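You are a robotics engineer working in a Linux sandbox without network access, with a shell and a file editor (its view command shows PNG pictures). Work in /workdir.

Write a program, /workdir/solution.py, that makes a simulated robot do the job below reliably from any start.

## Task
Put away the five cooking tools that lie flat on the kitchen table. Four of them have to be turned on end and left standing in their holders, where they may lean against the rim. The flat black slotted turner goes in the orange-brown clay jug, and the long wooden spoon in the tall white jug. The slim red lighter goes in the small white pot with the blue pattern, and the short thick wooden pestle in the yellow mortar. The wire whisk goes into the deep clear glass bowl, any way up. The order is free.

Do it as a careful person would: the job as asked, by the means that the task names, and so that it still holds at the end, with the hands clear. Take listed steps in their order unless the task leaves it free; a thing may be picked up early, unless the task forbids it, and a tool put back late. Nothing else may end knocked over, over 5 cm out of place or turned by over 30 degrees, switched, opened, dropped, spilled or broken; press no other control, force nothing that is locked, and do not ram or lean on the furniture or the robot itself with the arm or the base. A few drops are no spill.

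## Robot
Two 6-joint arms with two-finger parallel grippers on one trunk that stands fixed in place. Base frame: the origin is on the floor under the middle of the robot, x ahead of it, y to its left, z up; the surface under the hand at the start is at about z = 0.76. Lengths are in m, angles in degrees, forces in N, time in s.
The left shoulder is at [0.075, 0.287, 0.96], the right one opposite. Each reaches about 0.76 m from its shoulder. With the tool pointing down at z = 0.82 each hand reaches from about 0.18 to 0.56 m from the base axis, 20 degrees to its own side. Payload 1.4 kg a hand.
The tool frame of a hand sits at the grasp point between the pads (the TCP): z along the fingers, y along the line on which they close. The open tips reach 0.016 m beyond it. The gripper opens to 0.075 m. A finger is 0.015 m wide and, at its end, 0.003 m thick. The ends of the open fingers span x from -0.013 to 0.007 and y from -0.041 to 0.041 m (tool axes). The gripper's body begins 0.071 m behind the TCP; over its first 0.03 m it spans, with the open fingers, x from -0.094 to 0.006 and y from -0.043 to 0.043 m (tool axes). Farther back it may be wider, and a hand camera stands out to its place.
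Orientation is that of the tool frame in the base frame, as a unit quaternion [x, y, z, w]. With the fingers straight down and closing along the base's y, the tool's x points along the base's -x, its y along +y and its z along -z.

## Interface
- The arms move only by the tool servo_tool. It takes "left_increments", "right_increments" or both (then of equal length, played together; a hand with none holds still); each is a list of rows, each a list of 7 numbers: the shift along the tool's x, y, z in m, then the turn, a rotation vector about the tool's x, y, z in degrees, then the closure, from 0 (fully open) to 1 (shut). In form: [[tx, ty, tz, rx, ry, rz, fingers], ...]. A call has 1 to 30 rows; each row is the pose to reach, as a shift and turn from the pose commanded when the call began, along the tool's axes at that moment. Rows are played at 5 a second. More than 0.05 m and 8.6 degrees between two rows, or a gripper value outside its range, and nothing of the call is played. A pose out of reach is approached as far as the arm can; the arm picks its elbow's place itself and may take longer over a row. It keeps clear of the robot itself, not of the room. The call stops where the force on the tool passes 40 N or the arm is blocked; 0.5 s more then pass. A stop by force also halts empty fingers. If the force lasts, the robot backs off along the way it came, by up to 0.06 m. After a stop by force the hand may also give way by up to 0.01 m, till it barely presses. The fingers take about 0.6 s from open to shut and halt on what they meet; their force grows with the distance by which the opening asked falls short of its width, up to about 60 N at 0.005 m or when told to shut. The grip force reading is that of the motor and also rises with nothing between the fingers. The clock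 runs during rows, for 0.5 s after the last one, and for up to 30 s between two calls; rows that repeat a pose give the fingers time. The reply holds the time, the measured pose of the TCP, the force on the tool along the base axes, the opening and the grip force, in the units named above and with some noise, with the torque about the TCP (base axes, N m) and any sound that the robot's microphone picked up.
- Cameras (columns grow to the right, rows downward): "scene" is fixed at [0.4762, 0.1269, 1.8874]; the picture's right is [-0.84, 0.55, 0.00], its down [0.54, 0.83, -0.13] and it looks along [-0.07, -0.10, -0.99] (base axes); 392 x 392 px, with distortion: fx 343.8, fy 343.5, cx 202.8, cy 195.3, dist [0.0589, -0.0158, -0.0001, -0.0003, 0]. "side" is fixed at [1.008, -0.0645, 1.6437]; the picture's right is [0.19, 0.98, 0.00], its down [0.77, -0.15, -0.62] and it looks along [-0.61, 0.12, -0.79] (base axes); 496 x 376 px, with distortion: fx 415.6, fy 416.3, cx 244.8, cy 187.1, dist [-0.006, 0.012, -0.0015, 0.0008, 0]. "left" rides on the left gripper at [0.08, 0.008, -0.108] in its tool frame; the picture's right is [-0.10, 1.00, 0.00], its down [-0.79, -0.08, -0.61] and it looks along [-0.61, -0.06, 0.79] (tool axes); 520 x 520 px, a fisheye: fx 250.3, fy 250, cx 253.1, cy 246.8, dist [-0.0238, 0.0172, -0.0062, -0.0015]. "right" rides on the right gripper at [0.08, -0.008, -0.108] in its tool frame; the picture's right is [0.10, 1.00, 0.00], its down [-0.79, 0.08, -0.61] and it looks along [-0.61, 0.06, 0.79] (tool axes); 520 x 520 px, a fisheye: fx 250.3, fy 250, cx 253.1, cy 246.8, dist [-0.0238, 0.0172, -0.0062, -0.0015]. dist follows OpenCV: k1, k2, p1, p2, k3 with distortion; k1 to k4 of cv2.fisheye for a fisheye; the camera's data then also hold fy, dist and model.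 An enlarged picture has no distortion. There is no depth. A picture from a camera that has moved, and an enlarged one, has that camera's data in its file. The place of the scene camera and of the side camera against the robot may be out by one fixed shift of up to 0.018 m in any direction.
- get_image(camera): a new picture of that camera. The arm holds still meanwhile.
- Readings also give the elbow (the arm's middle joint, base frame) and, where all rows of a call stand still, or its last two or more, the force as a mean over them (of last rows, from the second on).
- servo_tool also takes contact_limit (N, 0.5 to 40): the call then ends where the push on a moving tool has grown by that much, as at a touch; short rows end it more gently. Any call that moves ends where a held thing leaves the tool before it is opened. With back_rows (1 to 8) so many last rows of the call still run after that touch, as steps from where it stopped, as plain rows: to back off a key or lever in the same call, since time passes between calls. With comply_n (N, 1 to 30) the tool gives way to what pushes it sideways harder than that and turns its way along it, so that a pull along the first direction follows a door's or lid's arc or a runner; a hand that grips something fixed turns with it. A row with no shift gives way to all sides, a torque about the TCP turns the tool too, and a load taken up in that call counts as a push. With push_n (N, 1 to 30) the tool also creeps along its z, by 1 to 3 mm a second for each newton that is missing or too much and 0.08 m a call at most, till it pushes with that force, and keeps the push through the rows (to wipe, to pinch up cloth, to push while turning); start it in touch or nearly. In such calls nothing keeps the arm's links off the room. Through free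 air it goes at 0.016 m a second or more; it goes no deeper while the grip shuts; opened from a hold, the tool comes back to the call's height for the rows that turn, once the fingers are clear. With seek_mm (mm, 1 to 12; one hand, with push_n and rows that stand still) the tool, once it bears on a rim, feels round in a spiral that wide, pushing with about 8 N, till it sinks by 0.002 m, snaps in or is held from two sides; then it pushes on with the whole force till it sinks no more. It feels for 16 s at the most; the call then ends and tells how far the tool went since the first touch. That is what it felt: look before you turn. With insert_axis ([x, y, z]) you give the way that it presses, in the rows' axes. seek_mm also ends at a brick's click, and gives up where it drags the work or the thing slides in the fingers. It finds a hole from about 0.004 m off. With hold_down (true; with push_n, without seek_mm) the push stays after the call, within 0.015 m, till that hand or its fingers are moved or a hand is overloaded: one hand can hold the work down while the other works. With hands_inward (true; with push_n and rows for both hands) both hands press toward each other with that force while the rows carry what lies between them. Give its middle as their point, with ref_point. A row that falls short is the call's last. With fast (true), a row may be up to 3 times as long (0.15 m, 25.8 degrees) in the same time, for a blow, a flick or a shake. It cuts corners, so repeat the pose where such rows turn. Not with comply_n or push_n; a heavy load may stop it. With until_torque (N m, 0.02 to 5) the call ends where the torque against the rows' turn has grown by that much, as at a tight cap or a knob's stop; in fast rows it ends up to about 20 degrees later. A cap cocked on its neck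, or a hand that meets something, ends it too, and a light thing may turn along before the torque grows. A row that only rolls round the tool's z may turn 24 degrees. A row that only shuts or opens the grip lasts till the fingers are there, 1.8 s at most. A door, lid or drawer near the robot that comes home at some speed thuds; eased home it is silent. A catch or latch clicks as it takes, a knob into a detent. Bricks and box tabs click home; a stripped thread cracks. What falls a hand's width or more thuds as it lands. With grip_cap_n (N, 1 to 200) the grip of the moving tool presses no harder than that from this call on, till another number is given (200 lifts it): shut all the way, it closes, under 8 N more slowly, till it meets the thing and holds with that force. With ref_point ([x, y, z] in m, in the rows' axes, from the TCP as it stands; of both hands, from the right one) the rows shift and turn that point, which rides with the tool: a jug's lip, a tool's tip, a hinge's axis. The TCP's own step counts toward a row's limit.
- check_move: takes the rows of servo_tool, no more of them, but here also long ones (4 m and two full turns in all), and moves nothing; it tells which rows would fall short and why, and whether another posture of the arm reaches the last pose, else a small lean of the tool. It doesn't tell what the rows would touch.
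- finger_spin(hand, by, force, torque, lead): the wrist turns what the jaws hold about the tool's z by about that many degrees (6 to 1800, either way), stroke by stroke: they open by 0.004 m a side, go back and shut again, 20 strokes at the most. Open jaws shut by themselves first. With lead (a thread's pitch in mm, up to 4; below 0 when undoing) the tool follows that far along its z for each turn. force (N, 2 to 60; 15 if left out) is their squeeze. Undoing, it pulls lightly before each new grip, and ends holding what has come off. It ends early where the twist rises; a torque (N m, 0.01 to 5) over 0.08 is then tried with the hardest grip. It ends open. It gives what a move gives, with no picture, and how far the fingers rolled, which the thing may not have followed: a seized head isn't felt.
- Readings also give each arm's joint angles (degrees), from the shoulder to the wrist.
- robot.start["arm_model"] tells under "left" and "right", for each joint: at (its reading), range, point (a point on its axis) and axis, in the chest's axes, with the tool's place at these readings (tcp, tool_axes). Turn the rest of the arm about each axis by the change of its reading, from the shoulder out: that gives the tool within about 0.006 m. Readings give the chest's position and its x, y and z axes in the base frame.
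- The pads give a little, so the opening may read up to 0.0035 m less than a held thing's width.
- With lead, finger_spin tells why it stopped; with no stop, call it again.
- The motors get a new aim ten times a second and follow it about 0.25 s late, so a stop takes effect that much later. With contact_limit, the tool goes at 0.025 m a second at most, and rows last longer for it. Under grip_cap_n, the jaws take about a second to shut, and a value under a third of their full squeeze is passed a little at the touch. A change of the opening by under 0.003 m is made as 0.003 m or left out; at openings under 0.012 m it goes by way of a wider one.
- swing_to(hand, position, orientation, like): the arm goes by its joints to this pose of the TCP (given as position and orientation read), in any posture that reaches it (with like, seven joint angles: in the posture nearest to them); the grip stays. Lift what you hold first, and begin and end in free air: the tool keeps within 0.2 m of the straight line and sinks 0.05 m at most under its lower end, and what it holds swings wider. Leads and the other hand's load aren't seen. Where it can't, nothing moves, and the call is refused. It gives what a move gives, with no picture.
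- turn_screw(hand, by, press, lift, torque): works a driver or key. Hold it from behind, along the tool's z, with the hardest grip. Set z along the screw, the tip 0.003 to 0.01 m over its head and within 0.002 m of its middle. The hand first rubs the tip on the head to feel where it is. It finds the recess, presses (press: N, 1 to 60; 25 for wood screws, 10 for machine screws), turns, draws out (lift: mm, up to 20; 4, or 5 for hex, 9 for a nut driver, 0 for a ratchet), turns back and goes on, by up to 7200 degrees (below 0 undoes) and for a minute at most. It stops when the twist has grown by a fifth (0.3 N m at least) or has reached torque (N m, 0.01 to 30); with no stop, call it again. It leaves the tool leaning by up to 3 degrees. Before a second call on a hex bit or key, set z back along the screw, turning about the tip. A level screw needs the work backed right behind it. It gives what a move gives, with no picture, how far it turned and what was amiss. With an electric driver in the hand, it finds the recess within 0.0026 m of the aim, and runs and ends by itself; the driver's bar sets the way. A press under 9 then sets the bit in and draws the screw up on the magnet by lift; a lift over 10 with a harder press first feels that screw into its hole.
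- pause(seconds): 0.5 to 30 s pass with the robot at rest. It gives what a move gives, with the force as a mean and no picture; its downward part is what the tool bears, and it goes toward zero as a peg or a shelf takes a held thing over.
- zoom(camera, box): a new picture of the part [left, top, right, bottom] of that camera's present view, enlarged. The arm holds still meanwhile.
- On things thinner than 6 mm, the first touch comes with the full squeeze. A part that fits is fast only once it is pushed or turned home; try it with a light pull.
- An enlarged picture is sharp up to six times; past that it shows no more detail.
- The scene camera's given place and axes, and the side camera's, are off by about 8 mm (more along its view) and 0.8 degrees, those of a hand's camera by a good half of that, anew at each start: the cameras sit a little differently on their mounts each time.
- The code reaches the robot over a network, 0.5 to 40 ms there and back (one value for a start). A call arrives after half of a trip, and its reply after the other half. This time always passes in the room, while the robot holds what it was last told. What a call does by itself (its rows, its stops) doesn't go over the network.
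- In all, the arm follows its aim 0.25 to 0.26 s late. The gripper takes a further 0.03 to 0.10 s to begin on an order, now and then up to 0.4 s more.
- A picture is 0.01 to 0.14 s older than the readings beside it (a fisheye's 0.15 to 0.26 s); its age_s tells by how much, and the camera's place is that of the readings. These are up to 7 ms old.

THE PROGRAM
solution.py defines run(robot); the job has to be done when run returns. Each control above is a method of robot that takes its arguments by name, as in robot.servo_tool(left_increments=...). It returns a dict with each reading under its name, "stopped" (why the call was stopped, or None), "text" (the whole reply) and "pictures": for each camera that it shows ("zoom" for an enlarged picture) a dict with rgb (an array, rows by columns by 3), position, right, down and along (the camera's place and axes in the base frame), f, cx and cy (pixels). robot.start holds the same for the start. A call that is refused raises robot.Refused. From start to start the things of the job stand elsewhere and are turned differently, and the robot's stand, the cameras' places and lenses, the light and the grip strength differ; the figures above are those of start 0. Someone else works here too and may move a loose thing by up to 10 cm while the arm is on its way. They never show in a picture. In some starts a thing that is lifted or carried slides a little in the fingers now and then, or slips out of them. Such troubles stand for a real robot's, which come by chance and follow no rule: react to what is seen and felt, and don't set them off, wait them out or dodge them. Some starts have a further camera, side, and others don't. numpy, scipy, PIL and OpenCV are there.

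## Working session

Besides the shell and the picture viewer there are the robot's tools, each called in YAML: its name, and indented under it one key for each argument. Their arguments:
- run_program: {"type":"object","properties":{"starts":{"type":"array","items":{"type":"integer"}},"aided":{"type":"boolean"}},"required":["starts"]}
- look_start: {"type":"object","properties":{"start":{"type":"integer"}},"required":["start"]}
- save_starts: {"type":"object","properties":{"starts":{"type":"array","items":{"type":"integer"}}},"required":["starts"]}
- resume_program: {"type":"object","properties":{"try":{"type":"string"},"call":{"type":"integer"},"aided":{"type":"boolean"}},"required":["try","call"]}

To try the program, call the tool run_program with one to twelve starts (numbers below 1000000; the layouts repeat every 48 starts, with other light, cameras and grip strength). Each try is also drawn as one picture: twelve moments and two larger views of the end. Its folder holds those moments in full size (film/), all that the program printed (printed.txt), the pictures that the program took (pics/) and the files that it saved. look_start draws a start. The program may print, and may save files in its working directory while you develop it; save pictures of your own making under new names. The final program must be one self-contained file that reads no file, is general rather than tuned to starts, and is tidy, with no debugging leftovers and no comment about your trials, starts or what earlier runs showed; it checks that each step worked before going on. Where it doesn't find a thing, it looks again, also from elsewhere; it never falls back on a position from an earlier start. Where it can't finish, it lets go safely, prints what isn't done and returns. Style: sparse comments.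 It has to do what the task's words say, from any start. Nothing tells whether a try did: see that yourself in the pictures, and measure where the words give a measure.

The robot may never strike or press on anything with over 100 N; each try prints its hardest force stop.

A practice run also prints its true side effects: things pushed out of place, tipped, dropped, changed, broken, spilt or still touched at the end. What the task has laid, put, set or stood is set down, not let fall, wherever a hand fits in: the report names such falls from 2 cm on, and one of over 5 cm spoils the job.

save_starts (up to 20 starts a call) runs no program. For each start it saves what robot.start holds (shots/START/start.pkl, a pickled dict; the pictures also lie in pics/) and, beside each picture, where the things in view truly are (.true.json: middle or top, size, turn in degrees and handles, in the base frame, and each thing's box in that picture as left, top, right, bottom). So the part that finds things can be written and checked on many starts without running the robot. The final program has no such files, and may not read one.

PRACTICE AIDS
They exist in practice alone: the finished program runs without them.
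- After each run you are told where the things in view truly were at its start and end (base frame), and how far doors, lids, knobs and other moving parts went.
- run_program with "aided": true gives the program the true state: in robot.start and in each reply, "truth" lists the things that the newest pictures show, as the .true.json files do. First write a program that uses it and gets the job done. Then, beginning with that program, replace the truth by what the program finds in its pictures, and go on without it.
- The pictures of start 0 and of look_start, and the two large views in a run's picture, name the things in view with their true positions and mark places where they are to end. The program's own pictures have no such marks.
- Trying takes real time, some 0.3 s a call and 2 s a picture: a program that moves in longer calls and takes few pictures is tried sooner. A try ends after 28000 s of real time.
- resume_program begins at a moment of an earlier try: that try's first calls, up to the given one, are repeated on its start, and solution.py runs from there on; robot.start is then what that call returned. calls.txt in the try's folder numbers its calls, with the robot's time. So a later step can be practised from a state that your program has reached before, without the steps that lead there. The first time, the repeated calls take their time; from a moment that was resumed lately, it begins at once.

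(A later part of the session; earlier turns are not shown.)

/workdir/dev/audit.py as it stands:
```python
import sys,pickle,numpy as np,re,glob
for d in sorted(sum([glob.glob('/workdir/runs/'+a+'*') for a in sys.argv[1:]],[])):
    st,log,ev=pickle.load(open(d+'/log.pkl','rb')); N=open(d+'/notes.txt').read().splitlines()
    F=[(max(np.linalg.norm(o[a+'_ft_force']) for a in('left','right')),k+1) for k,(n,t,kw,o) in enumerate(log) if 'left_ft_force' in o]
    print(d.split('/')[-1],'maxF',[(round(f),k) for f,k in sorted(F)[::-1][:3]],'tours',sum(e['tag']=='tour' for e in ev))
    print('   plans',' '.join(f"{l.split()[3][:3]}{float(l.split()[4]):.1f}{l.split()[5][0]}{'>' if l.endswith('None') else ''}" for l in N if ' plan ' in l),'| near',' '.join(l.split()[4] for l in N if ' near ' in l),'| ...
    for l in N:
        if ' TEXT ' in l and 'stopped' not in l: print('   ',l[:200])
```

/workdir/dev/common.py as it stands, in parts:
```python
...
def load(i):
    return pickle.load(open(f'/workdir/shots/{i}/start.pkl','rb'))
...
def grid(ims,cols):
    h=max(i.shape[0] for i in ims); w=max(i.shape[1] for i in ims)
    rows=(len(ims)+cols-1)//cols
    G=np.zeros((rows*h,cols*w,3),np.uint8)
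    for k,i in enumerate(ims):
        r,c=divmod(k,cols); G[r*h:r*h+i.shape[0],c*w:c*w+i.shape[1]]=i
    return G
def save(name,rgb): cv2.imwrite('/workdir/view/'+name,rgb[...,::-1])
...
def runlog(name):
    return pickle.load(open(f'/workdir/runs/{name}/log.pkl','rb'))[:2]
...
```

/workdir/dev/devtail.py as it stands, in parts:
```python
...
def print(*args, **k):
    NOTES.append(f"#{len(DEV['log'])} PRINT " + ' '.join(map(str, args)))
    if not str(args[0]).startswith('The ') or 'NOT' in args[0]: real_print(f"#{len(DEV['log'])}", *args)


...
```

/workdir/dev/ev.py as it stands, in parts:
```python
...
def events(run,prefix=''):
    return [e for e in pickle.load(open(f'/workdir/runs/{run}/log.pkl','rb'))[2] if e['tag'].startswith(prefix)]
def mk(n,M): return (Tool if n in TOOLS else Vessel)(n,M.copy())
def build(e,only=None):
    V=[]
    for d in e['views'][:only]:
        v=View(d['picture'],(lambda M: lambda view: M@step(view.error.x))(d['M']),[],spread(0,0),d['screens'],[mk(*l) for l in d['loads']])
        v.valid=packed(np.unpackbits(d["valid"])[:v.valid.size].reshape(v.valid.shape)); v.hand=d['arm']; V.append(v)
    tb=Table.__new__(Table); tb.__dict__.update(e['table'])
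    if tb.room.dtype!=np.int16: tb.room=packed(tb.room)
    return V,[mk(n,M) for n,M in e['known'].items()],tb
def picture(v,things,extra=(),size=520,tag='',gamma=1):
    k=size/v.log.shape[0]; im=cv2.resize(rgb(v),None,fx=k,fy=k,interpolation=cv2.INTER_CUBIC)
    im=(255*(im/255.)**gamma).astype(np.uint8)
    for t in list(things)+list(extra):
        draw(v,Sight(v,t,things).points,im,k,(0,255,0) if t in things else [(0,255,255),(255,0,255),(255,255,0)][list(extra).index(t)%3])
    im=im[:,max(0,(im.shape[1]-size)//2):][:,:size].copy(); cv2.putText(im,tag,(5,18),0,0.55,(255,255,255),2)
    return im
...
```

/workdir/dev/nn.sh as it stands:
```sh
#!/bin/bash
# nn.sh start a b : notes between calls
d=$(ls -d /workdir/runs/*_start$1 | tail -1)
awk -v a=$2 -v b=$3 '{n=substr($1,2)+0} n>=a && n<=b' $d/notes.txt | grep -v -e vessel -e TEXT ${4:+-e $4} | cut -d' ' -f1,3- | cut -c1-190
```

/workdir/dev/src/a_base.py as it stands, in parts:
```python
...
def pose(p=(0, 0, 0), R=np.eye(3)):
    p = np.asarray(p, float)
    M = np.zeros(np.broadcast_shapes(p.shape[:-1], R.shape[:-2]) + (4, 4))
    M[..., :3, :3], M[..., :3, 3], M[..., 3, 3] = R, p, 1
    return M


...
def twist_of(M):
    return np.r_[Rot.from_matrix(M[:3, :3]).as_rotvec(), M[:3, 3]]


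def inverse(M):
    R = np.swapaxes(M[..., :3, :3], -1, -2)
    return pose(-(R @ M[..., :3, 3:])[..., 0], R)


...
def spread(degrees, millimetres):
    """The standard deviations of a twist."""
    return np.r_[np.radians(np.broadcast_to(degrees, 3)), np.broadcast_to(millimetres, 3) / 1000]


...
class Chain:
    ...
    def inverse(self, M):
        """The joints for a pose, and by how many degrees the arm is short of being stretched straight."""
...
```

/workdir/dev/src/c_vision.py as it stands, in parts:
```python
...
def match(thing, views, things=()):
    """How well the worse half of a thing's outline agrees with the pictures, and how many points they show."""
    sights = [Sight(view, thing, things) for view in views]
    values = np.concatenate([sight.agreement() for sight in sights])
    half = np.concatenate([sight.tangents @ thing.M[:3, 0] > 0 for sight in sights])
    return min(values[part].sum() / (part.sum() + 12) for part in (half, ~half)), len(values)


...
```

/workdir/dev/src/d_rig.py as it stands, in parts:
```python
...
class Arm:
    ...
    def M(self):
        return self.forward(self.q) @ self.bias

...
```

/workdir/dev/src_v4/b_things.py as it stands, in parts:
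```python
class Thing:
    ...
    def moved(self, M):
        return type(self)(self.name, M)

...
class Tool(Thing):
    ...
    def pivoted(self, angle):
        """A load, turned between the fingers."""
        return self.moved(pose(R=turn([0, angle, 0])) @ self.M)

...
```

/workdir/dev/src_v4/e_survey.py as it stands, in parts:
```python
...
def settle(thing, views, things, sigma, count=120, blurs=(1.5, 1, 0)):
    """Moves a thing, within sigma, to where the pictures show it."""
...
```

run_program:
  starts: [391,397,398,401,403,404,405,406]
  aided: true

```text
start 391: the program ran to its end; ended at 501 s after 319 calls; force stops 0; side effects: none; picture: runs/019_start391/film.png
truly, at the start (base frame, m): pestle middle [0.416, -0.252, 0.783], turned -84.0 degrees; mortar top [0.676, -0.202, 0.774], turned -58.0 degrees; turner middle [0.38, 0.23, 0.77], turned -90.0 degrees; clay jug top [0.66, 0.14, 0.765], turned -90.0 degrees; wooden spoon middle [0.403, -0.13, 0.77], turned -91.0 degrees; milk jug top [0.66, -0.007, 0.765], turned -114.0 degrees; lighter middle [0.545, 0.067, 0.766], turned 0.0 degrees; lighter pot top [0.484, -0.127, 0.765], turned 4.0 degrees; whisk middle [0.48, 0.3, 0.787], turned -90.0 degrees; glass bowl middle [0.617, 0.343, 0.796], turned 180.0 degrees; blue and white pot middle [0.484, -0.127, 0.808], turned 4.0 degrees; clay jug middle [0.676, 0.14, 0.843], turned -90.0 degrees; milk jug middle [0.655, -0.019, 0.835], turned -114.0 degrees
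truly, at the end (base frame, m): pestle middle [0.634, -0.225, 0.855], turned 44.0 degrees; mortar top [0.676, -0.202, 0.774], turned -58.0 degrees; turner middle [0.669, 0.097, 0.909], turned -82.0 degrees; clay jug top [0.66, 0.14, 0.765], turned -90.0 degrees; wooden spoon middle [0.685, 0.005, 0.904], turned 41.0 degrees; milk jug top [0.66, -0.007, 0.765], turned -114.0 degrees; lighter middle [0.491, -0.127, 0.823], turned -105.0 degrees; lighter pot top [0.484, -0.127, 0.765], turned 4.0 degrees; whisk middle [0.665, 0.401, 0.844], turned 47.0 degrees; glass bowl middle [0.617, 0.343, 0.796], turned 180.0 degrees

start 397: the program ran to its end; ended at 424 s after 286 calls; force stops 0; side effects: none; picture: runs/019_start397/film.png
truly, at the start (base frame, m): pestle middle [0.416, -0.352, 0.783], turned -84.0 degrees; mortar top [0.685, -0.304, 0.774], turned 178.0 degrees; turner middle [0.363, 0.16, 0.77], turned -99.0 degrees; clay jug top [0.647, 0.011, 0.765], turned -159.0 degrees; wooden spoon middle [0.403, -0.23, 0.77], turned -91.0 degrees; milk jug top [0.658, -0.16, 0.765], turned 3.0 degrees; lighter middle [0.545, -0.033, 0.766], turned 0.0 degrees; lighter pot top [0.501, -0.254, 0.765], turned 133.0 degrees; whisk middle [0.48, 0.2, 0.787], turned -90.0 degrees; glass bowl middle [0.722, 0.315, 0.796], turned -172.0 degrees; blue and white pot middle [0.501, -0.254, 0.808], turned 133.0 degrees; milk jug middle [0.67, -0.159, 0.835], turned 3.0 degrees; clay jug middle [0.653, -0.004, 0.843], turned -159.0 degrees
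truly, at the end (base frame, m): pestle middle [0.643, -0.28, 0.856], turned -173.0 degrees; mortar top [0.685, -0.304, 0.774], turned 178.0 degrees; turner middle [0.677, -0.025, 0.908], turned -53.0 degrees; wooden spoon middle [0.688, -0.162, 0.911], turned -4.0 degrees; lighter middle [0.518, -0.24, 0.83], turned 131.0 degrees; lighter pot top [0.501, -0.254, 0.765], turned 133.0 degrees; whisk middle [0.731, 0.24, 0.846], turned -88.0 degrees; glass bowl middle [0.722, 0.314, 0.796], turned -173.0 degrees

start 398: the program ran to its end; ended at 454 s after 301 calls; force stops 0; side effects: none; picture: runs/019_start398/film.png
truly, at the start (base frame, m): pestle middle [0.416, -0.252, 0.783], turned -84.0 degrees; mortar top [0.649, -0.184, 0.774], turned -175.0 degrees; turner middle [0.354, 0.343, 0.77], turned -97.0 degrees; clay jug top [0.66, 0.14, 0.765], turned -90.0 degrees; wooden spoon middle [0.403, -0.13, 0.77], turned -91.0 degrees; milk jug top [0.66, -0.01, 0.765], turned 170.0 degrees; lighter middle [0.545, 0.067, 0.766], turned 0.0 degrees; lighter pot top [0.501, -0.102, 0.765], turned -91.0 degrees; whisk middle [0.482, 0.339, 0.787], turned 81.0 degrees; glass bowl middle [0.65, 0.32, 0.796], turned -90.0 degrees; blue and white pot middle [0.501, -0.102, 0.808], turned -91.0 degrees; mug middle [0.62, -0.492, 0.806], turned -130.0 degrees; clay jug middle [0.676, 0.14, 0.843], turned -90.0 degrees; water glass middle [0.64, -0.35, 0.808], turned -90.0 degrees
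truly, at the end (base frame, m): pestle middle [0.604, -0.195, 0.855], turned -146.0 degrees; mortar top [0.649, -0.184, 0.774], turned -175.0 degrees; turner middle [0.694, 0.11, 0.908], turned -40.0 degrees; wooden spoon middle [0.687, -0.015, 0.903], turned -2.0 degrees; milk jug top [0.66, -0.01, 0.765], turned 170.0 degrees; lighter middle [0.516, -0.114, 0.829], turned -129.0 degrees; lighter pot top [0.501, -0.102, 0.765], turned -90.0 degrees; whisk middle [0.7, 0.376, 0.845], turned 47.0 degrees; glass bowl middle [0.65, 0.32, 0.796], turned -90.0 degrees

start 401: the program ran to its end; ended at 730 s after 450 calls; force stops 0; side effects: none; picture: runs/019_start401/film.png
truly, at the start (base frame, m): pestle middle [0.366, -0.302, 0.783], turned -84.0 degrees; mortar top [0.597, -0.25, 0.774], turned 1.0 degrees; turner middle [0.322, 0.156, 0.77], turned 83.0 degrees; clay jug top [0.58, 0.055, 0.765], turned -87.0 degrees; wooden spoon middle [0.353, -0.18, 0.77], turned -91.0 degrees; milk jug top [0.615, -0.092, 0.765], turned 162.0 degrees; lighter middle [0.495, 0.017, 0.766], turned 0.0 degrees; lighter pot top [0.452, -0.197, 0.765], turned 35.0 degrees; whisk middle [0.43, 0.25, 0.787], turned -90.0 degrees; glass bowl middle [0.576, 0.271, 0.796], turned 82.0 degrees; clay jug middle [0.596, 0.056, 0.843], turned -87.0 degrees; mug middle [0.57, -0.542, 0.806], turned -130.0 degrees; blue and white pot middle [0.452, -0.197, 0.808], turned 35.0 degrees; water glass middle [0.59, -0.4, 0.808], turned -90.0 degrees; milk jug middle [0.603, -0.088, 0.835], turned 162.0 degrees
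truly, at the end (base frame, m): pestle middle [0.626, -0.288, 0.858], turned 158.0 degrees; mortar top [0.597, -0.25, 0.774], turned 1.0 degrees; turner middle [0.625, 0.042, 0.908], turned -10.0 degrees; wooden spoon middle [0.641, -0.085, 0.903], turned 21.0 degrees; milk jug top [0.615, -0.092, 0.765], turned 162.0 degrees; lighter middle [0.451, -0.201, 0.824], turned 42.0 degrees; whisk middle [0.568, 0.268, 0.846], turned -94.0 degrees; glass bowl middle [0.567, 0.342, 0.796], turned 80.0 degrees
#88 Trying again: the pestle doesn't come to rest above the mortar
#180 Trying again: the bowl has been moved

start 403: the program ran to its end; ended at 412 s after 275 calls; force stops 0; side effects: none; picture: runs/019_start403/film.png
truly, at the start (base frame, m): pestle middle [0.366, -0.302, 0.783], turned -84.0 degrees; mortar top [0.55, -0.262, 0.774], turned 178.0 degrees; turner middle [0.343, 0.221, 0.77], turned 95.0 degrees; clay jug top [0.588, 0.054, 0.765], turned -87.0 degrees; wooden spoon middle [0.353, -0.18, 0.77], turned -91.0 degrees; milk jug top [0.624, -0.096, 0.765], turned 22.0 degrees; lighter middle [0.495, 0.017, 0.766], turned 0.0 degrees; lighter pot top [0.48, -0.122, 0.765], turned 171.0 degrees; whisk middle [0.45, 0.3, 0.787], turned -93.0 degrees; glass bowl middle [0.6, 0.27, 0.796], turned -90.0 degrees; blue and white pot middle [0.48, -0.122, 0.808], turned 171.0 degrees; clay jug middle [0.604, 0.055, 0.843], turned -87.0 degrees; mortar middle [0.55, -0.262, 0.804], turned 178.0 degrees; milk jug middle [0.636, -0.091, 0.835], turned 22.0 degrees
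truly, at the end (base frame, m): pestle middle [0.558, -0.217, 0.855], turned -161.0 degrees; mortar top [0.55, -0.262, 0.774], turned 178.0 degrees; turner middle [0.633, 0.053, 0.908], turned 0.0 degrees; clay jug top [0.588, 0.054, 0.765], turned -87.0 degrees; wooden spoon middle [0.642, -0.116, 0.904], turned -36.0 degrees; milk jug top [0.624, -0.096, 0.765], turned 22.0 degrees; lighter middle [0.486, -0.125, 0.823], turned -128.0 degrees; whisk middle [0.652, 0.217, 0.846], turned -47.0 degrees; glass bowl middle [0.6, 0.27, 0.796], turned -90.0 degrees

start 404: the program ran to its end; ended at 500 s after 334 calls; force stops 0; side effects: none; picture: runs/019_start404/film.png
truly, at the start (base frame, m): pestle middle [0.416, -0.252, 0.783], turned -84.0 degrees; mortar top [0.761, -0.218, 0.774], turned 78.0 degrees; turner middle [0.38, 0.23, 0.77], turned -90.0 degrees; clay jug top [0.668, 0.137, 0.765], turned 13.0 degrees; wooden spoon middle [0.403, -0.13, 0.77], turned -91.0 degrees; milk jug top [0.653, -0.047, 0.765], turned 71.0 degrees; lighter middle [0.545, 0.067, 0.766], turned 0.0 degrees; lighter pot top [0.501, -0.088, 0.765], turned 49.0 degrees; whisk middle [0.495, 0.307, 0.787], turned 102.0 degrees; glass bowl middle [0.744, 0.404, 0.796], turned -87.0 degrees; blue and white pot middle [0.501, -0.088, 0.808], turned 49.0 degrees; mug middle [0.62, -0.492, 0.806], turned -130.0 degrees; water glass middle [0.64, -0.35, 0.808], turned -90.0 degrees
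truly, at the end (base frame, m): pestle middle [0.762, -0.265, 0.858], turned 110.0 degrees; mortar top [0.761, -0.218, 0.774], turned 78.0 degrees; turner middle [0.703, 0.109, 0.908], turned -33.0 degrees; wooden spoon middle [0.684, -0.048, 0.911], turned -5.0 degrees; milk jug top [0.653, -0.047, 0.765], turned 71.0 degrees; lighter middle [0.516, -0.101, 0.829], turned -133.0 degrees; lighter pot top [0.501, -0.088, 0.765], turned 49.0 degrees; whisk middle [0.791, 0.473, 0.838], turned 61.0 degrees; glass bowl middle [0.744, 0.404, 0.796], turned -87.0 degrees

start 405: the program ran to its end; ended at 685 s after 427 calls; force stops 0; side effects: none; picture: runs/019_start405/film.png
truly, at the start (base frame, m): pestle middle [0.366, -0.252, 0.783], turned -84.0 degrees; mortar top [0.653, -0.209, 0.774], turned 76.0 degrees; turner middle [0.305, 0.236, 0.77], turned 79.0 degrees; clay jug top [0.626, 0.118, 0.765], turned 94.0 degrees; wooden spoon middle [0.353, -0.13, 0.77], turned -91.0 degrees; milk jug top [0.608, -0.043, 0.765], turned 5.0 degrees; lighter middle [0.495, 0.067, 0.766], turned 0.0 degrees; lighter pot top [0.454, -0.102, 0.765], turned 54.0 degrees; whisk middle [0.427, 0.246, 0.787], turned 95.0 degrees; glass bowl middle [0.6, 0.32, 0.796], turned -90.0 degrees; blue and white pot middle [0.454, -0.102, 0.808], turned 54.0 degrees; clay jug middle [0.61, 0.117, 0.843], turned 94.0 degrees; milk jug middle [0.62, -0.042, 0.835], turned 5.0 degrees
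truly, at the end (base frame, m): pestle middle [0.664, -0.244, 0.846], turned 37.0 degrees; mortar top [0.653, -0.209, 0.774], turned 76.0 degrees; turner middle [0.66, 0.087, 0.908], turned -36.0 degrees; wooden spoon middle [0.516, -0.059, 0.868], turned -1.0 degrees; milk jug top [0.602, -0.043, 0.765], turned -3.0 degrees; lighter middle [0.461, -0.104, 0.823], turned -88.0 degrees; whisk middle [0.6, 0.394, 0.845], turned 88.0 degrees; glass bowl middle [0.6, 0.32, 0.796], turned -90.0 degrees
#391 Trying again: no grip on the spoon is free
#397 Trying again: no grip on the spoon is free
#403 Trying again: no grip on the spoon is free
#409 Trying again: no grip on the spoon is free
#415 Trying again: no grip on the spoon is free
#421 Trying again: no grip on the spoon is free
#427 The spoon is NOT seen in the white jug.

start 406: the program ran to its end; ended at 539 s after 348 calls; force stops 0; side effects: none; picture: runs/019_start406/film.png
truly, at the start (base frame, m): pestle middle [0.416, -0.352, 0.783], turned -84.0 degrees; mortar top [0.697, -0.299, 0.774], turned -99.0 degrees; turner middle [0.361, 0.168, 0.77], turned 78.0 degrees; clay jug top [0.66, 0.04, 0.765], turned -90.0 degrees; wooden spoon middle [0.403, -0.23, 0.77], turned -91.0 degrees; lighter middle [0.545, -0.033, 0.766], turned 0.0 degrees; lighter pot top [0.494, -0.174, 0.765], turned -20.0 degrees; whisk middle [0.483, 0.19, 0.787], turned -89.0 degrees; glass bowl middle [0.646, 0.237, 0.796], turned -91.0 degrees; blue and white pot middle [0.494, -0.174, 0.808], turned -20.0 degrees; milk jug middle [0.656, -0.127, 0.835], turned -18.0 degrees; clay jug middle [0.676, 0.04, 0.843], turned -90.0 degrees
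truly, at the end (base frame, m): pestle middle [0.658, -0.314, 0.849], turned 46.0 degrees; mortar top [0.697, -0.299, 0.774], turned -99.0 degrees; turner middle [0.705, 0.035, 0.908], turned -10.0 degrees; wooden spoon middle [0.662, -0.104, 0.903], turned 48.0 degrees; milk jug top [0.644, -0.123, 0.765], turned -18.0 degrees; lighter middle [0.498, -0.179, 0.823], turned -137.0 degrees; lighter pot top [0.494, -0.174, 0.765], turned -20.0 degrees; whisk middle [0.685, 0.301, 0.843], turned 52.0 degrees; glass bowl middle [0.646, 0.235, 0.796], turned -90.0 degrees
#249 Trying again: the left arm stopped: stopped in row 10 (left hand): the held thing left the tool; the commanded pose is now the measured one
```

```bash
cd /workdir/dev; python3 audit.py 019_; ./nn.sh 405 230 345 | cut -c1-170
```

```text
019_start391 maxF [(16, 113), (13, 215), (13, 204)] tours 2
   plans pes3.2r whi2.2l lig6.6l spo0.9r tur0.5l | near 0.393 0.522 0.434 | left 0.233 0.405 0.419 0.443 0.175 | nudge 
019_start397 maxF [(16, 116), (14, 263), (14, 262)] tours 0
   plans pes2.7r whi1.6l lig5.4r spo0.6r tur0.4l | near 0.429 0.545 0.450 | left 0.271 0.423 0.253 0.357 0.235 | nudge #265:13.819
019_start398 maxF [(16, 238), (15, 69), (13, 243)] tours 1
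   plans pes3.3r whi0.1l lig6.9l spo0.5r tur0.4l | near 0.388 0.502 0.409 | left 0.341 0.451 0.511 0.387 0.239 | nudge 
019_start401 maxF [(14, 352), (11, 328), (11, 126)] tours 4
   plans pes2.4r pes0.0r whi1.3l whi0.7l lig11.7r spo1.0r tur0.1l | near 0.383 0.563 0.450 | left 0.469 0.327 0.456 0.313 0.287 | nudge 
019_start403 maxF [(15, 245), (15, 246), (12, 164)] tours 0
   plans pes2.7r whi0.4l lig10.7l spo0.2r tur0.2l | near 0.351 0.521 0.481 | left 0.233 0.385 0.283 0.291 0.238 | nudge 
019_start404 maxF [(14, 217), (13, 177), (12, 266)] tours 1
   plans pes4.7r> pes0.1r whi2.8l lig8.3l spo0.5r tur0.3l | near 0.320 0.542 0.400 | left 0.488 0.378 0.394 0.368 0.189 | nudge #179:12.718
019_start405 maxF [(15, 294), (14, 70), (14, 162)] tours 4
   plans pes3.5r whi0.3l lig3.5l spo0.6r tur0.2l spoinfN> spoinfN> spoinfN> spoinfN> spoinfN> spoinfN> | near 0.239 0.383 0.448 | left 0.399 0.435 0.405 0.261 0.273 | nudge 
019_start406 maxF [(14, 207), (14, 306), (13, 173)] tours 2
   plans pes2.7r whi0.4l lig8.8l spo0.0r tur0.9l tur0.9l | near 0.319 0.513 0.546 0.499 | left 0.250 0.415 0.398 0.302 0.447 | nudge #211:14.597
#231 descend 1.108 [-1.5 -1.9  5.8]
#232 descend 1.068 [-1.389 -0.347  0.439]
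#233 descend 1.026 [-0.137  1.279  2.211]
#234 descend 0.981 [ 0.706 -2.182  1.421]
#236 bias right [-0.236 -0.023 -0.289  2.066  1.201  0.535]
#237 gauge (0.091 0.095 -0.051 -0.054 0.059 0.111 0.050 0.042 0.031 0.006 -0.011 0.003 -0.048 -0.093) [ -3.8 -19.   -4.4   5.2  -0.8  19.1] [spoon mid [ 0.623 -0.063  0.9
#238 descend 0.955 [-12.2  -5.7   3.5]
#239 descend 0.943 [-9.8 -4.2 -2.9]
#240 descend 0.937 [-7.1 -4.4  3. ]
#241 descend 0.931 [-2.5 -2.8  9.1]
#247 bias right [-0.102  0.161 -0.015 -2.215 -1.484  1.047]
#248 left 0.261 [spoon mid [ 0.554 -0.072  0.892] x [-0.432  0.105  0.896] err [ 38 -13  24] true yaw -1.0 tilt 79]
#248 route [  4.6 128.9 229.3 241.9 223.4 195.3 162.1 150.2]
#255 review morta=0.333 clay =0.438 white=0.099 pot=0.550 bowl=0.342 turne=0.593 pestl=0.382 whisk=0.486 light=0.335 spoon=-0.005
#255 search spoon (0.449 0.432 0.408 0.400 0.332 0.332) ([spoon mid [ 0.486 -0.077  0.768] x [-0.969  0.246 -0.004] err [ -30  -18 -100] true yaw -1.0 tilt 79])
#277 search white jug (0.344 0.319) ([white jug mid [ 0.609 -0.057  0.912] x [ 0.997 -0.083  0.   ]])
#277 standing 0.478 [lighter mid [ 0.467 -0.113  0.824] x [-0.515 -0.049 -0.856] err [ 6 -9  1] true yaw -88.0 tilt 147]
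#277 search lighter (0.669) ([lighter mid [ 0.467 -0.113  0.824] x [-0.515 -0.049 -0.856] err [ 6 -9  1] true yaw -88.0 tilt 147])
#277 standing 0.064 [spoon mid [ 0.556 -0.039  0.902] x [-0.481  0.016  0.876] err [40 20 34] true yaw -1.0 tilt 79]
#277 search spoon () ()
#277 plan turner 0.152 left [ 0.195  0.     0.    -1.     0.   ] 0
#278 route [158.1 187.5 211.5 229.1 231.2 197.3  91.4  17.1]
#281 bias left [ 0.2 -0.4  0.   0.9  4.1 -1.5]
#282 track turner 0.610 (0.594 0.245 0.169) [turner mid [0.321 0.228 0.776] x [0.218 0.976 0.001] err [16 -8  6] true yaw 79.0 tilt 0]
#283 descend 0.833 [-1.181 -1.065 -2.339]
#284 descend 0.798 [1.5   0.812 0.915]
#286 bias left [ 0.1 -0.9  0.4  3.7  5.  -1.8]
#286 near turner 0.448
#287 descend 0.786 [-0.401 -0.551  0.775]
#288 descend 0.778 [0.159 0.426 2.02 ]
#289 shut 0.009 0.008
#292 bias left [ 0.3 -0.9  0.3  4.   6.7 -1.5]
#293 gauge (0.478 0.382) [-0.9 -0.3  0.5 -0.7 -0.9 -3.3] [turner mid [0.314 0.229 0.823] x [0.206 0.979 0.004] err [15 -8  3] true yaw 80.0 tilt 0]
#293 placing 0.277 [0.208 0.    0.978] [0.208 0.    0.978]
#293 route [26.1 63.5 69.5 44.2 79.9 50.9 55.6 52. ]
#297 bias left [0. 0. 0. 0. 0. 0.]
#298 track clay jug 0.173 (0.060 0.036) [clay jug mid [0.637 0.099 0.926] x [-0.982 -0.191 -0.   ]]
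#298 gauge (0.204 0.223) [-6.  -2.7 -0.7  0.2  1.3  8.8] [turner mid [0.643 0.107 1.145] x [ 0.19  -0.006  0.982] err [ 12 -12   5] true yaw -3.0 tilt 77]
#298 placing 1.205 [ 0.147 -0.147  0.978] [ 0.147 -0.147  0.978]
#300 descend 1.133 [  2.6  -3.4 -17.7]
#301 descend 1.083 [ 1.2 -2.3  6.6]
#302 descend 1.034 [-0.4 -2.  19.9]
#303 descend 0.984 [ 2.763 -0.415 -2.433]
#305 bias left [-0.3  0.4  0.2  0.7 -4.  -1.8]
#306 gauge (0.379 0.317) [ 6.3  1.3 -0.8  1.  -0.6  0.6] [turner mid [0.647 0.081 0.952] x [ 0.17  -0.18   0.969] err [  6 -16   4] true yaw -40.0 tilt 76]
#307 descend 0.970 [-0.36  -0.541  0.173]
#308 descend 0.958 [ 0.573 -0.15   1.876]
#309 descend 0.952 [0.7 0.9 6.1]
#315 bias left [-0.3  0.4 -0.2 -1.  -6.8 -1.4]
#316 left 0.273 [turner mid [0.67  0.069 0.915] x [ 0.341 -0.289  0.894] err [ 10 -18   7] true yaw -36.0 tilt 59]
#316 route [ 23.4 111.4 202.  174.6 151.2 144.4 144.7 163.8]
#323 review morta=0.337 clay =0.426 white=0.392 pot=0.517 bowl=0.334 pestl=0.400 whisk=0.478 light=0.441 spoon=0.408 turne=0.403
#323 standing 0.433 [turner mid [0.663 0.072 0.926] x [ 0.401 -0.304  0.864] err [  3 -15  18] true yaw -36.0 tilt 59]
#323 search turner (0.607) ([turner mid [0.663 0.072 0.926] x [ 0.401 -0.304  0.864] err [  3 -15  18] true yaw -36.0 tilt 59])
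#339 route [44.2 46.1 50.3 56.3 64.3 61.7 55.7 49.3]
```

View /workdir/runs/019_start405/film.png

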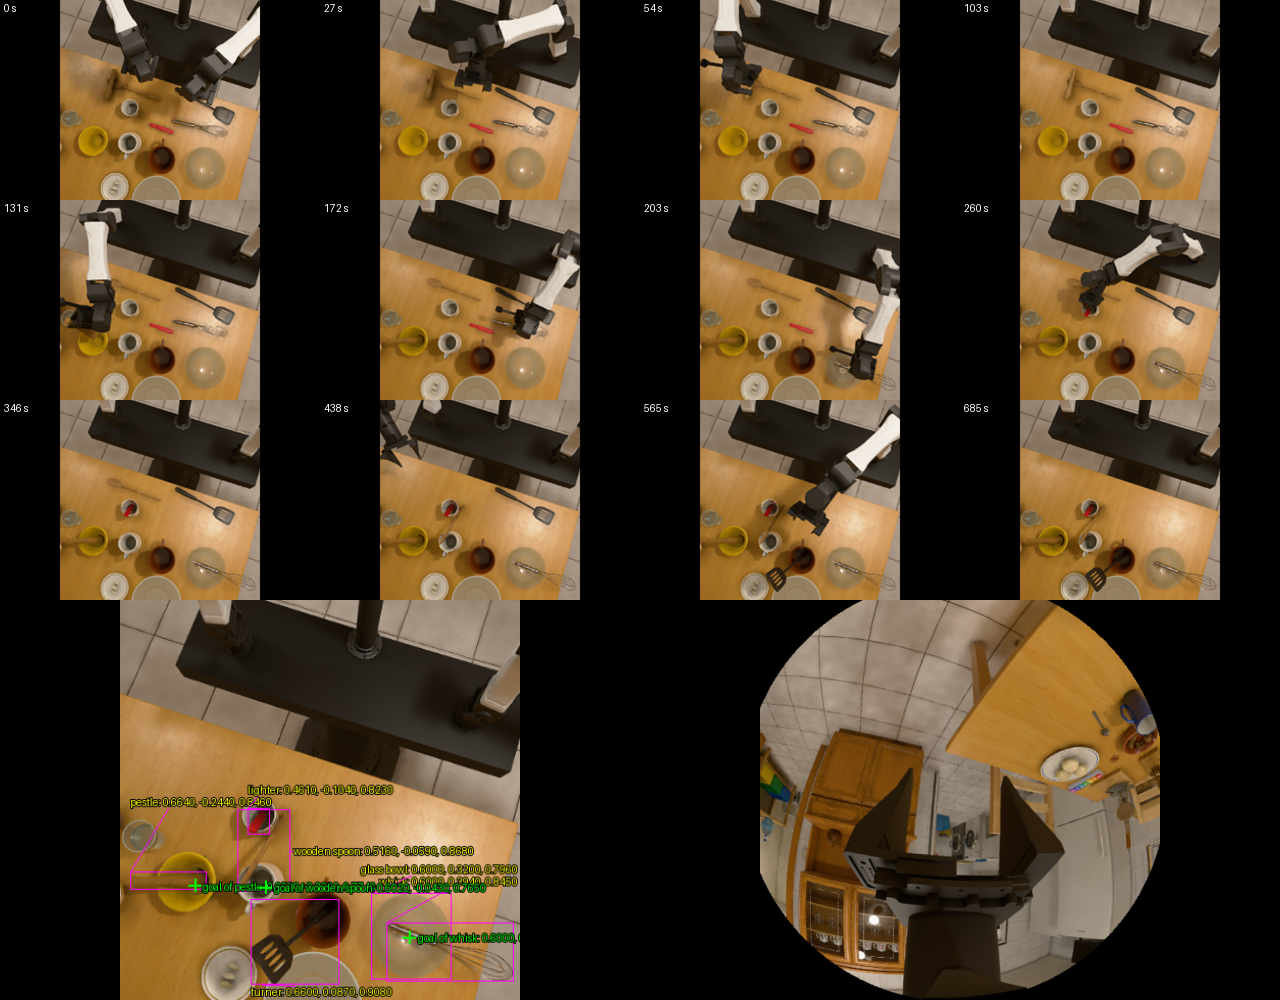

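```bash
cd /workdir/dev; ./nn.sh 405 210 237 | cut -c1-250; grep "^#237" /workdir/runs/019_start405/notes.txt | grep gauge | cut -c150-; python3 ev.py 019_start405 229 237 248; cat > t50.py <<'E'
from common import *
import sys
for d in sorted(sum([glob.glob('/workdir/runs/'+a+'*') for a in sys.argv[1:]],[])):
    try: st,log=runlog(d.split('/')[-1])
    except Exception: continue
    T={}
    for n,t,kw,o in log:
        for t in o.get('truth') or []: T[t['name']+('' if 'centre' in t else '_goal')]=t
    p=T['pestle']; m=T['mortar_goal']
    print(d[-8:],'tilt',p['tilt'],'off',round(np.hypot(p['centre'][0]-m['top'][0],p['centre'][1]-m['top'][1])*1000),'z',p['centre'][2],end=' | ')
E
python3 t50.py 011 012 018 019
```

```text
#211 bias right [-0.5  0.  -0.6 -0.1 -3.1 -3.4]
#212 track spoon 0.498 (0.477 0.432 0.410) [spoon mid [ 0.358 -0.138  0.768] x [-0.066 -0.998 -0.008] err [ 4 -8  0] true yaw -92.0 tilt 13]
#213 descend 0.834 [-1.458  0.603  1.504]
#214 descend 0.799 [ 0.47   0.222 -0.445]
#215 descend 0.787 [ 0.417 -0.86   0.669]
#216 descend 0.779 [-0.531 -0.197 -0.228]
#217 shut 0.010 0.010
#220 bias right [-0.5 -0.  -0.7  0.6 -5.4 -3.1]
#221 gauge (0.419 0.399) [ 2.  -2.  -0.6 -1.9 -1.  -4.1] [spoon mid [ 0.348 -0.138  0.814] x [-0.084 -0.996  0.035] err [ 4 -7 -3] true yaw -93.0 tilt 9]
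#221 placing 0.670 [-0.178 -0.236  0.955] [ 0.111 -0.111  0.988]
#221 route [25.3 58.6 60.6 76.9 54.2 64.5 48.6 43.1]
#224 bias right [-0.8 -0.   0.7  2.7  8.2  3.5]
#225 track white jug 0.391 (0.388 0.138) [white jug mid [ 0.615 -0.059  0.912] x [0.997 0.073 0.   ]]
#225 gauge (0.161 0.192 0.065 0.056 0.007 0.062 -0.012 0.039 -0.075 0.042 -0.105 0.048 -0.105 0.026) [-2.5 -7.9 -1.6 -0.2  0.6 -6.2] [spoon mid [ 0.598 -0.085  1.116] x [-0.309 -0.206  0.929
#225 placing 1.336 [-0.136 -0.127  0.982] [0.156 0.    0.988]
#225 route [49.3 48.2 47.8 47.8 48.2 46.5 43.7 41.3]
#228 bias right [-0.4 -0.1  0.3  0.3  4.5  2.4]
#229 track white jug 0.396 (0.390 0.258) [white jug mid [ 0.614 -0.059  0.912] x [0.997 0.078 0.   ]]
#229 gauge (0.177 0.157 0.043 0.061 0.102 0.071 -0.013 0.046 -0.012 0.044 -0.061 0.028 -0.091 -0.047) [-3.2 -0.6  2.  -0.4  2.2 -4.7] [spoon mid [ 0.597 -0.077  1.107] x [-0.145 -0.093  0.98
#229 placing 1.074 [-0.136 -0.127  0.982] [0.156 0.    0.988]
#231 descend 1.108 [-1.5 -1.9  5.8]
#232 descend 1.068 [-1.389 -0.347  0.439]
#233 descend 1.026 [-0.137  1.279  2.211]
#234 descend 0.981 [ 0.706 -2.182  1.421]
#236 bias right [-0.236 -0.023 -0.289  2.066  1.201  0.535]
#237 gauge (0.091 0.095 -0.051 -0.054 0.059 0.111 0.050 0.042 0.031 0.006 -0.011 0.003 -0.048 -0.093) [ -3.8 -19.   -4.4   5.2  -0.8  19.1] [spoon mid [ 0.623 -0.063  0.956] x [-0.18   0.037
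on mid [ 0.623 -0.063  0.956] x [-0.18   0.037  0.983] err [ 27 -14  10] true yaw -1.0 tilt 72]
start295 tilt 28 off 49 z 0.858 | start299 tilt 32 off 47 z 0.855 | start322 tilt 37 off 45 z 0.852 | start331 tilt 31 off 48 z 0.856 | start335 tilt 28 off 47 z 0.857 | start308 tilt 28 off 47 z 0.857 | start337 tilt 28 off 47 z 0.858 | start344 tilt 0 off 5 z 0.859 | start346 tilt 32 off 46 z 0.855 | start354 tilt 31 off 48 z 0.856 | start364 tilt 27 off 48 z 0.858 | start375 tilt 30 off 47 z 0.857 | start378 tilt 29 off 47 z 0.857 | _start18 tilt 30 off 47 z 0.857 | _start24 tilt 31 off 47 z 0.856 | tart3030 tilt 28 off 48 z 0.857 | tart3036 tilt 29 off 48 z 0.857 | start344 tilt 30 off 47 z 0.857 | _start40 tilt 31 off 47 z 0.856 | tart4062 tilt 32 off 47 z 0.855 | _start42 tilt 29 off 47 z 0.857 | start391 tilt 33 off 48 z 0.855 | start397 tilt 31 off 48 z 0.856 | start398 tilt 33 off 46 z 0.855 | start401 tilt 27 off 48 z 0.858 | start403 tilt 32 off 46 z 0.855 | start404 tilt 27 off 47 z 0.858 | start405 tilt 46 off 37 z 0.846 | start406 tilt 41 off 42 z 0.849 | 
```

View /workdir/view/c.png

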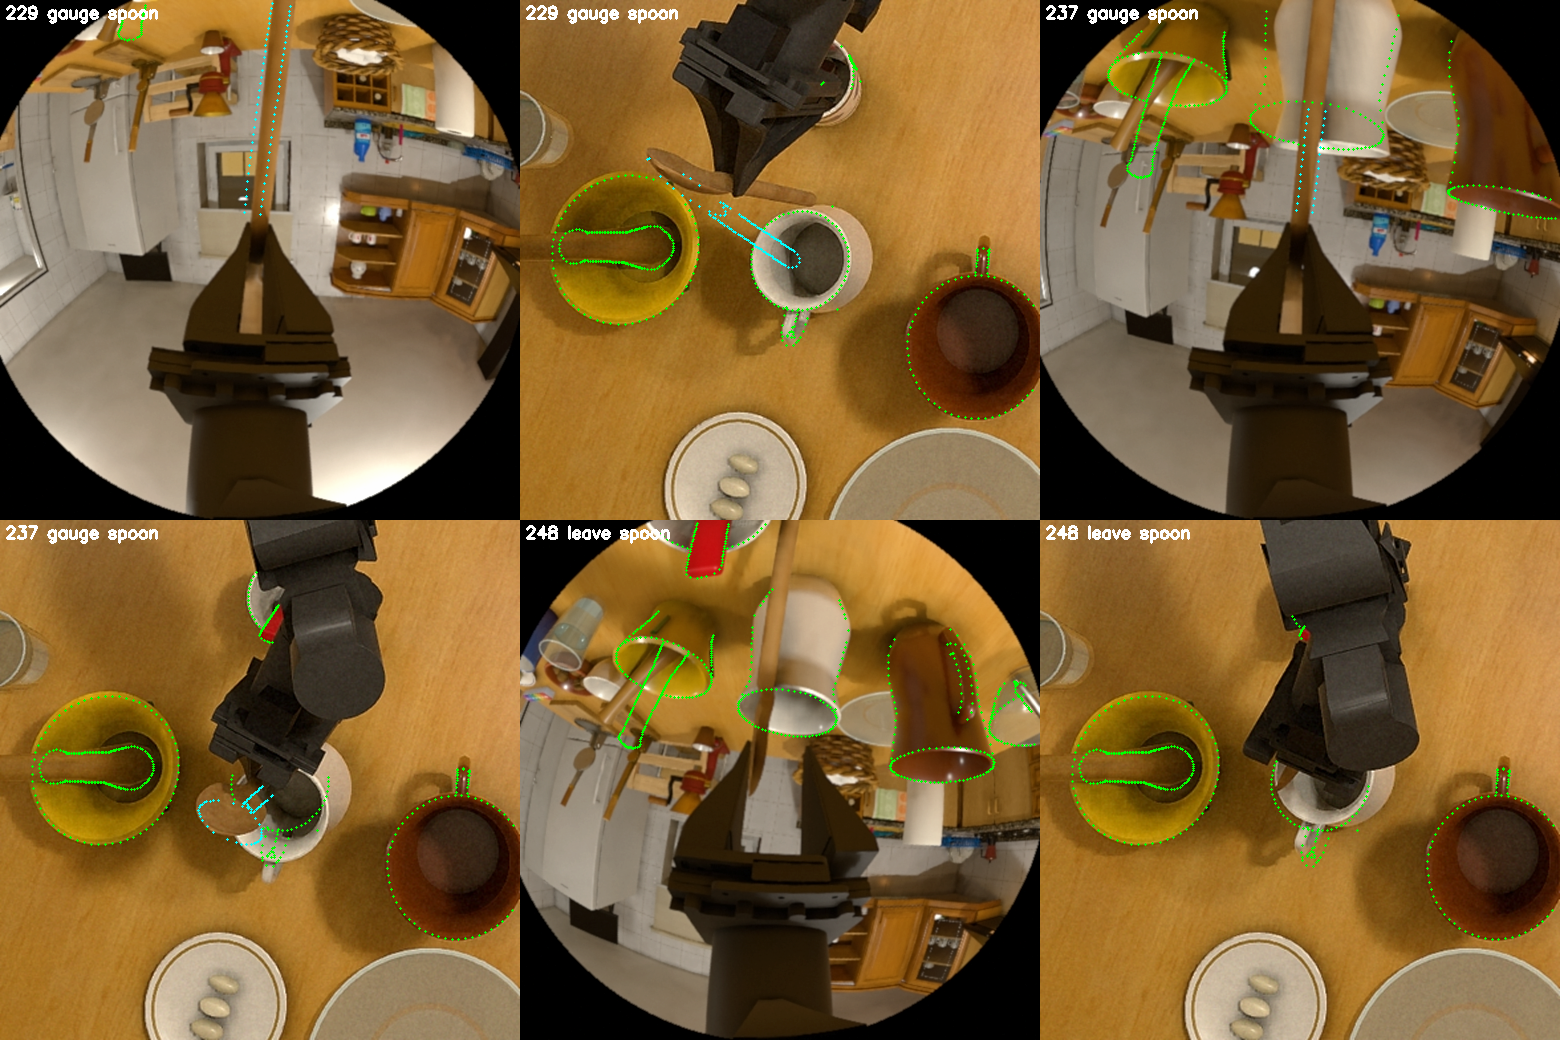

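```bash
cd /workdir/dev; cat t45.py; cat > t51.py <<'E'
from ev import *
import sys
run=sys.argv[1]; E=events(run,'gauge'); ims=[]
for k in map(int,sys.argv[2:]):
    e=[e for e in E if e['k']==k][-1]; V,T,tb=build(e); a=[a for a in e['arms'] if a['load']][0]; load=mk(*a['load'])
    print(k,'swing now',np.degrees(np.arctan2(-load.M[0,2],-load.M[2,2])).round(1),load.M[:3,0],inverse(load.M)[:3,3])
    res=[]
    for swing in range(-45,46,5):
        tool=load.moved(a['M']@load.pivoted(np.radians(swing)).M); tool.centre=inverse(load.M)[:3,3]; M0=tool.M
        settle(tool,V,T,spread((4,2,2),(9,2,8)),700,(2.5,1.5,1,0))
        tw=twist_of(inverse(M0@pose(tool.centre))@tool.M@pose(tool.centre))*np.r_[[57.3]*3,[1000]*3]
        print('  ',swing,'%.2f'%match(tool,V,T)[0],['%.2f/%d'%match(tool,[v],T) for v in V],tw.round(1)); res.append((match(tool,V,T)[0],tool))
    best=max(res,key=lambda r:r[0])[1]
    ims+=[picture(v,T,[best],tag=str(k)) for v in V]
save('c.png',grid(ims,len(V) if len(V)>2 else 4 if len(ims)>4 else 2))
E
OMP_NUM_THREADS=1 python3 t51.py 019_start405 225 229
```

```text
# wide gauge on logged events
from ev import *
import sys,glob,types
dv.snapshot=lambda *a:0
def nt(tag,sc,tw,t): print('   ',np.array(sc),tw.round(),'err',((t.middle-E['truth'][t.name]['centre'])*1000).round(),'tilt',round(np.degrees(np.arccos(abs(t.M[2,0])))),E['truth'][t.name]['tilt'],flush=True)
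dv.note=nt
for a in sys.argv[1:]:
    r,k=a.split(':'); r=glob.glob(f'/workdir/runs/*_start{r}')[-1].split('/')[-1]
    E=[e for e in events(r,'gauge') if e['k']==int(k)][0]; V,T,tb=build(E); A=[x for x in E['arms'] if x['load']][0]
    print(a,A['load'][0])
    for W in (V,V[:2]):
        Scene.gauge(types.SimpleNamespace(things=T),types.SimpleNamespace(M=A['M'],load=mk(*A['load'])),W)
225 swing now -11.7 [-0.98 -0.01 -0.2 ] [0.19 0.   0.02]
   -45 0.29 ['0.36/72', '0.11/104'] [  0.3  -0.5  -3.4 -15.4   2.8  -1.7]
   -40 0.21 ['0.32/74', '0.08/93'] [  1.9  -2.   -3.2 -12.8   1.4   6.2]
   -35 0.24 ['0.32/70', '0.15/125'] [ -6.3   1.7  -3.6  -7.1   1.9 -11.2]
   -30 0.26 ['0.37/70', '0.13/129'] [ -0.7  -0.   -1.6  -2.9   3.5 -12.9]
   -25 0.20 ['0.23/65', '0.15/129'] [  2.3  -3.3   0.1   8.5   0.6 -12.9]
   -20 0.32 ['0.31/63', '0.16/105'] [ 2.2  7.1  0.1 -9.5  0.4  9.5]
   -15 0.20 ['0.38/70', '0.06/117'] [ 6.2  0.  -1.7  1.  -1.5 -0.6]
   -10 0.28 ['0.37/64', '0.16/106'] [ 5.6  0.  -1.1 -4.2 -1.1 -0.2]
   -5 0.27 ['0.37/64', '0.15/111'] [  2.9  -2.8  -1.  -11.   -0.3  -6.9]
   0 0.30 ['0.34/49', '0.18/94'] [ 3.4  1.6  0.7 -5.8 -0.4 14.7]
   5 0.29 ['0.32/50', '0.21/98'] [ 5.1 -3.3  0.7  0.2 -1.4 14.4]
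   10 0.21 ['0.27/48', '0.14/111'] [-0.8 -2.7  1.1 -3.6  0.9  9.4]
   15 0.19 ['0.37/51', '0.06/124'] [ 1.   1.2  1.8 -2.6  0.9 -6.2]
   20 0.15 ['0.34/50', '0.04/122'] [ 0.6 -4.1  1.9 -3.3  0.9 -5.6]
   25 0.17 ['0.30/54', '0.08/128'] [  3.3  -1.3   1.8   5.8   0.3 -18.7]
   30 0.19 ['0.24/56', '0.10/127'] [  9.8  -2.9   1.9   8.8  -1.6 -24.2]
   35 0.15 ['0.21/56', '0.01/128'] [  9.7  -3.4   2.2   9.2  -1.6 -22.2]
   40 0.08 ['0.09/46', '0.06/112'] [-8.3 -2.8 -0.1  3.2  1.4  0.2]
   45 0.12 ['0.14/79', '0.03/128'] [ -0.9  -1.3  -0.3  10.2  -0.  -31.6]
229 swing now -19.6 [-0.94 -0.04 -0.34] [0.19 0.   0.03]
   -45 0.22 ['0.26/68', '0.14/108'] [ -0.4   0.6   0.5 -16.8   0.7  -9.4]
   -40 0.23 ['0.26/68', '0.10/113'] [  5.1  -1.9   0.5 -17.7  -1.5 -14.3]
   -35 0.22 ['0.24/66', '0.11/126'] [  3.8   0.2   0.8  -9.9   0.1 -22.8]
   -30 0.26 ['0.28/70', '0.06/75'] [-2.5  3.7 -1.1  2.8 -0.2 22.9]
   -25 0.18 ['0.25/72', '0.07/83'] [-1.2  2.1  1.4 -2.2  0.5 20.5]
   -20 0.26 ['0.32/71', '0.14/78'] [-3.6  2.8 -0.5  0.1 -0.1 22.4]
   -15 0.27 ['0.34/72', '0.16/115'] [-3.   3.6 -0.9 -2.2 -0.7  7.4]
   -10 0.25 ['0.34/72', '0.13/109'] [-5.5 -1.6 -0.8 -2.7  0.9  7.7]
   -5 0.29 ['0.36/75', '0.16/106'] [ -2.8  -1.6  -0.6 -18.9   0.8  -7.3]
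   0 0.27 ['0.29/75', '0.18/103'] [  3.   -4.5   0.9 -24.6   2.1 -15.1]
   5 0.24 ['0.45/54', '0.06/96'] [ 3.3  4.   2.5 -9.4 -0.7  9.2]
   10 0.24 ['0.44/54', '0.06/90'] [  6.4  -1.    2.5 -10.3  -2.2   8.5]
   15 0.33 ['0.44/51', '0.16/104'] [ 1.2 -0.9  2.7  1.   0.3  7.3]
   20 0.19 ['0.29/59', '0.11/129'] [ -1.7  -1.4   2.3  -3.2   1.8 -19.6]
   25 0.22 ['0.29/57', '0.07/130'] [  1.1  -2.4   2.   10.1   0.5 -14.4]
   30 0.21 ['0.25/60', '0.03/128'] [  2.2   0.    2.3  15.6   0.9 -23.9]
   35 0.11 ['0.15/66', '0.04/128'] [  0.7   0.   -0.5  12.4  -1.3 -26.3]
   40 0.17 ['0.22/56', '-0.04/123'] [ 11.2  -2.1   3.3  13.5  -2.1 -17. ]
   45 0.13 ['0.14/51', '-0.04/96'] [ 2.4 -0.   0.9 18.8 -0.3 -3.9]
```

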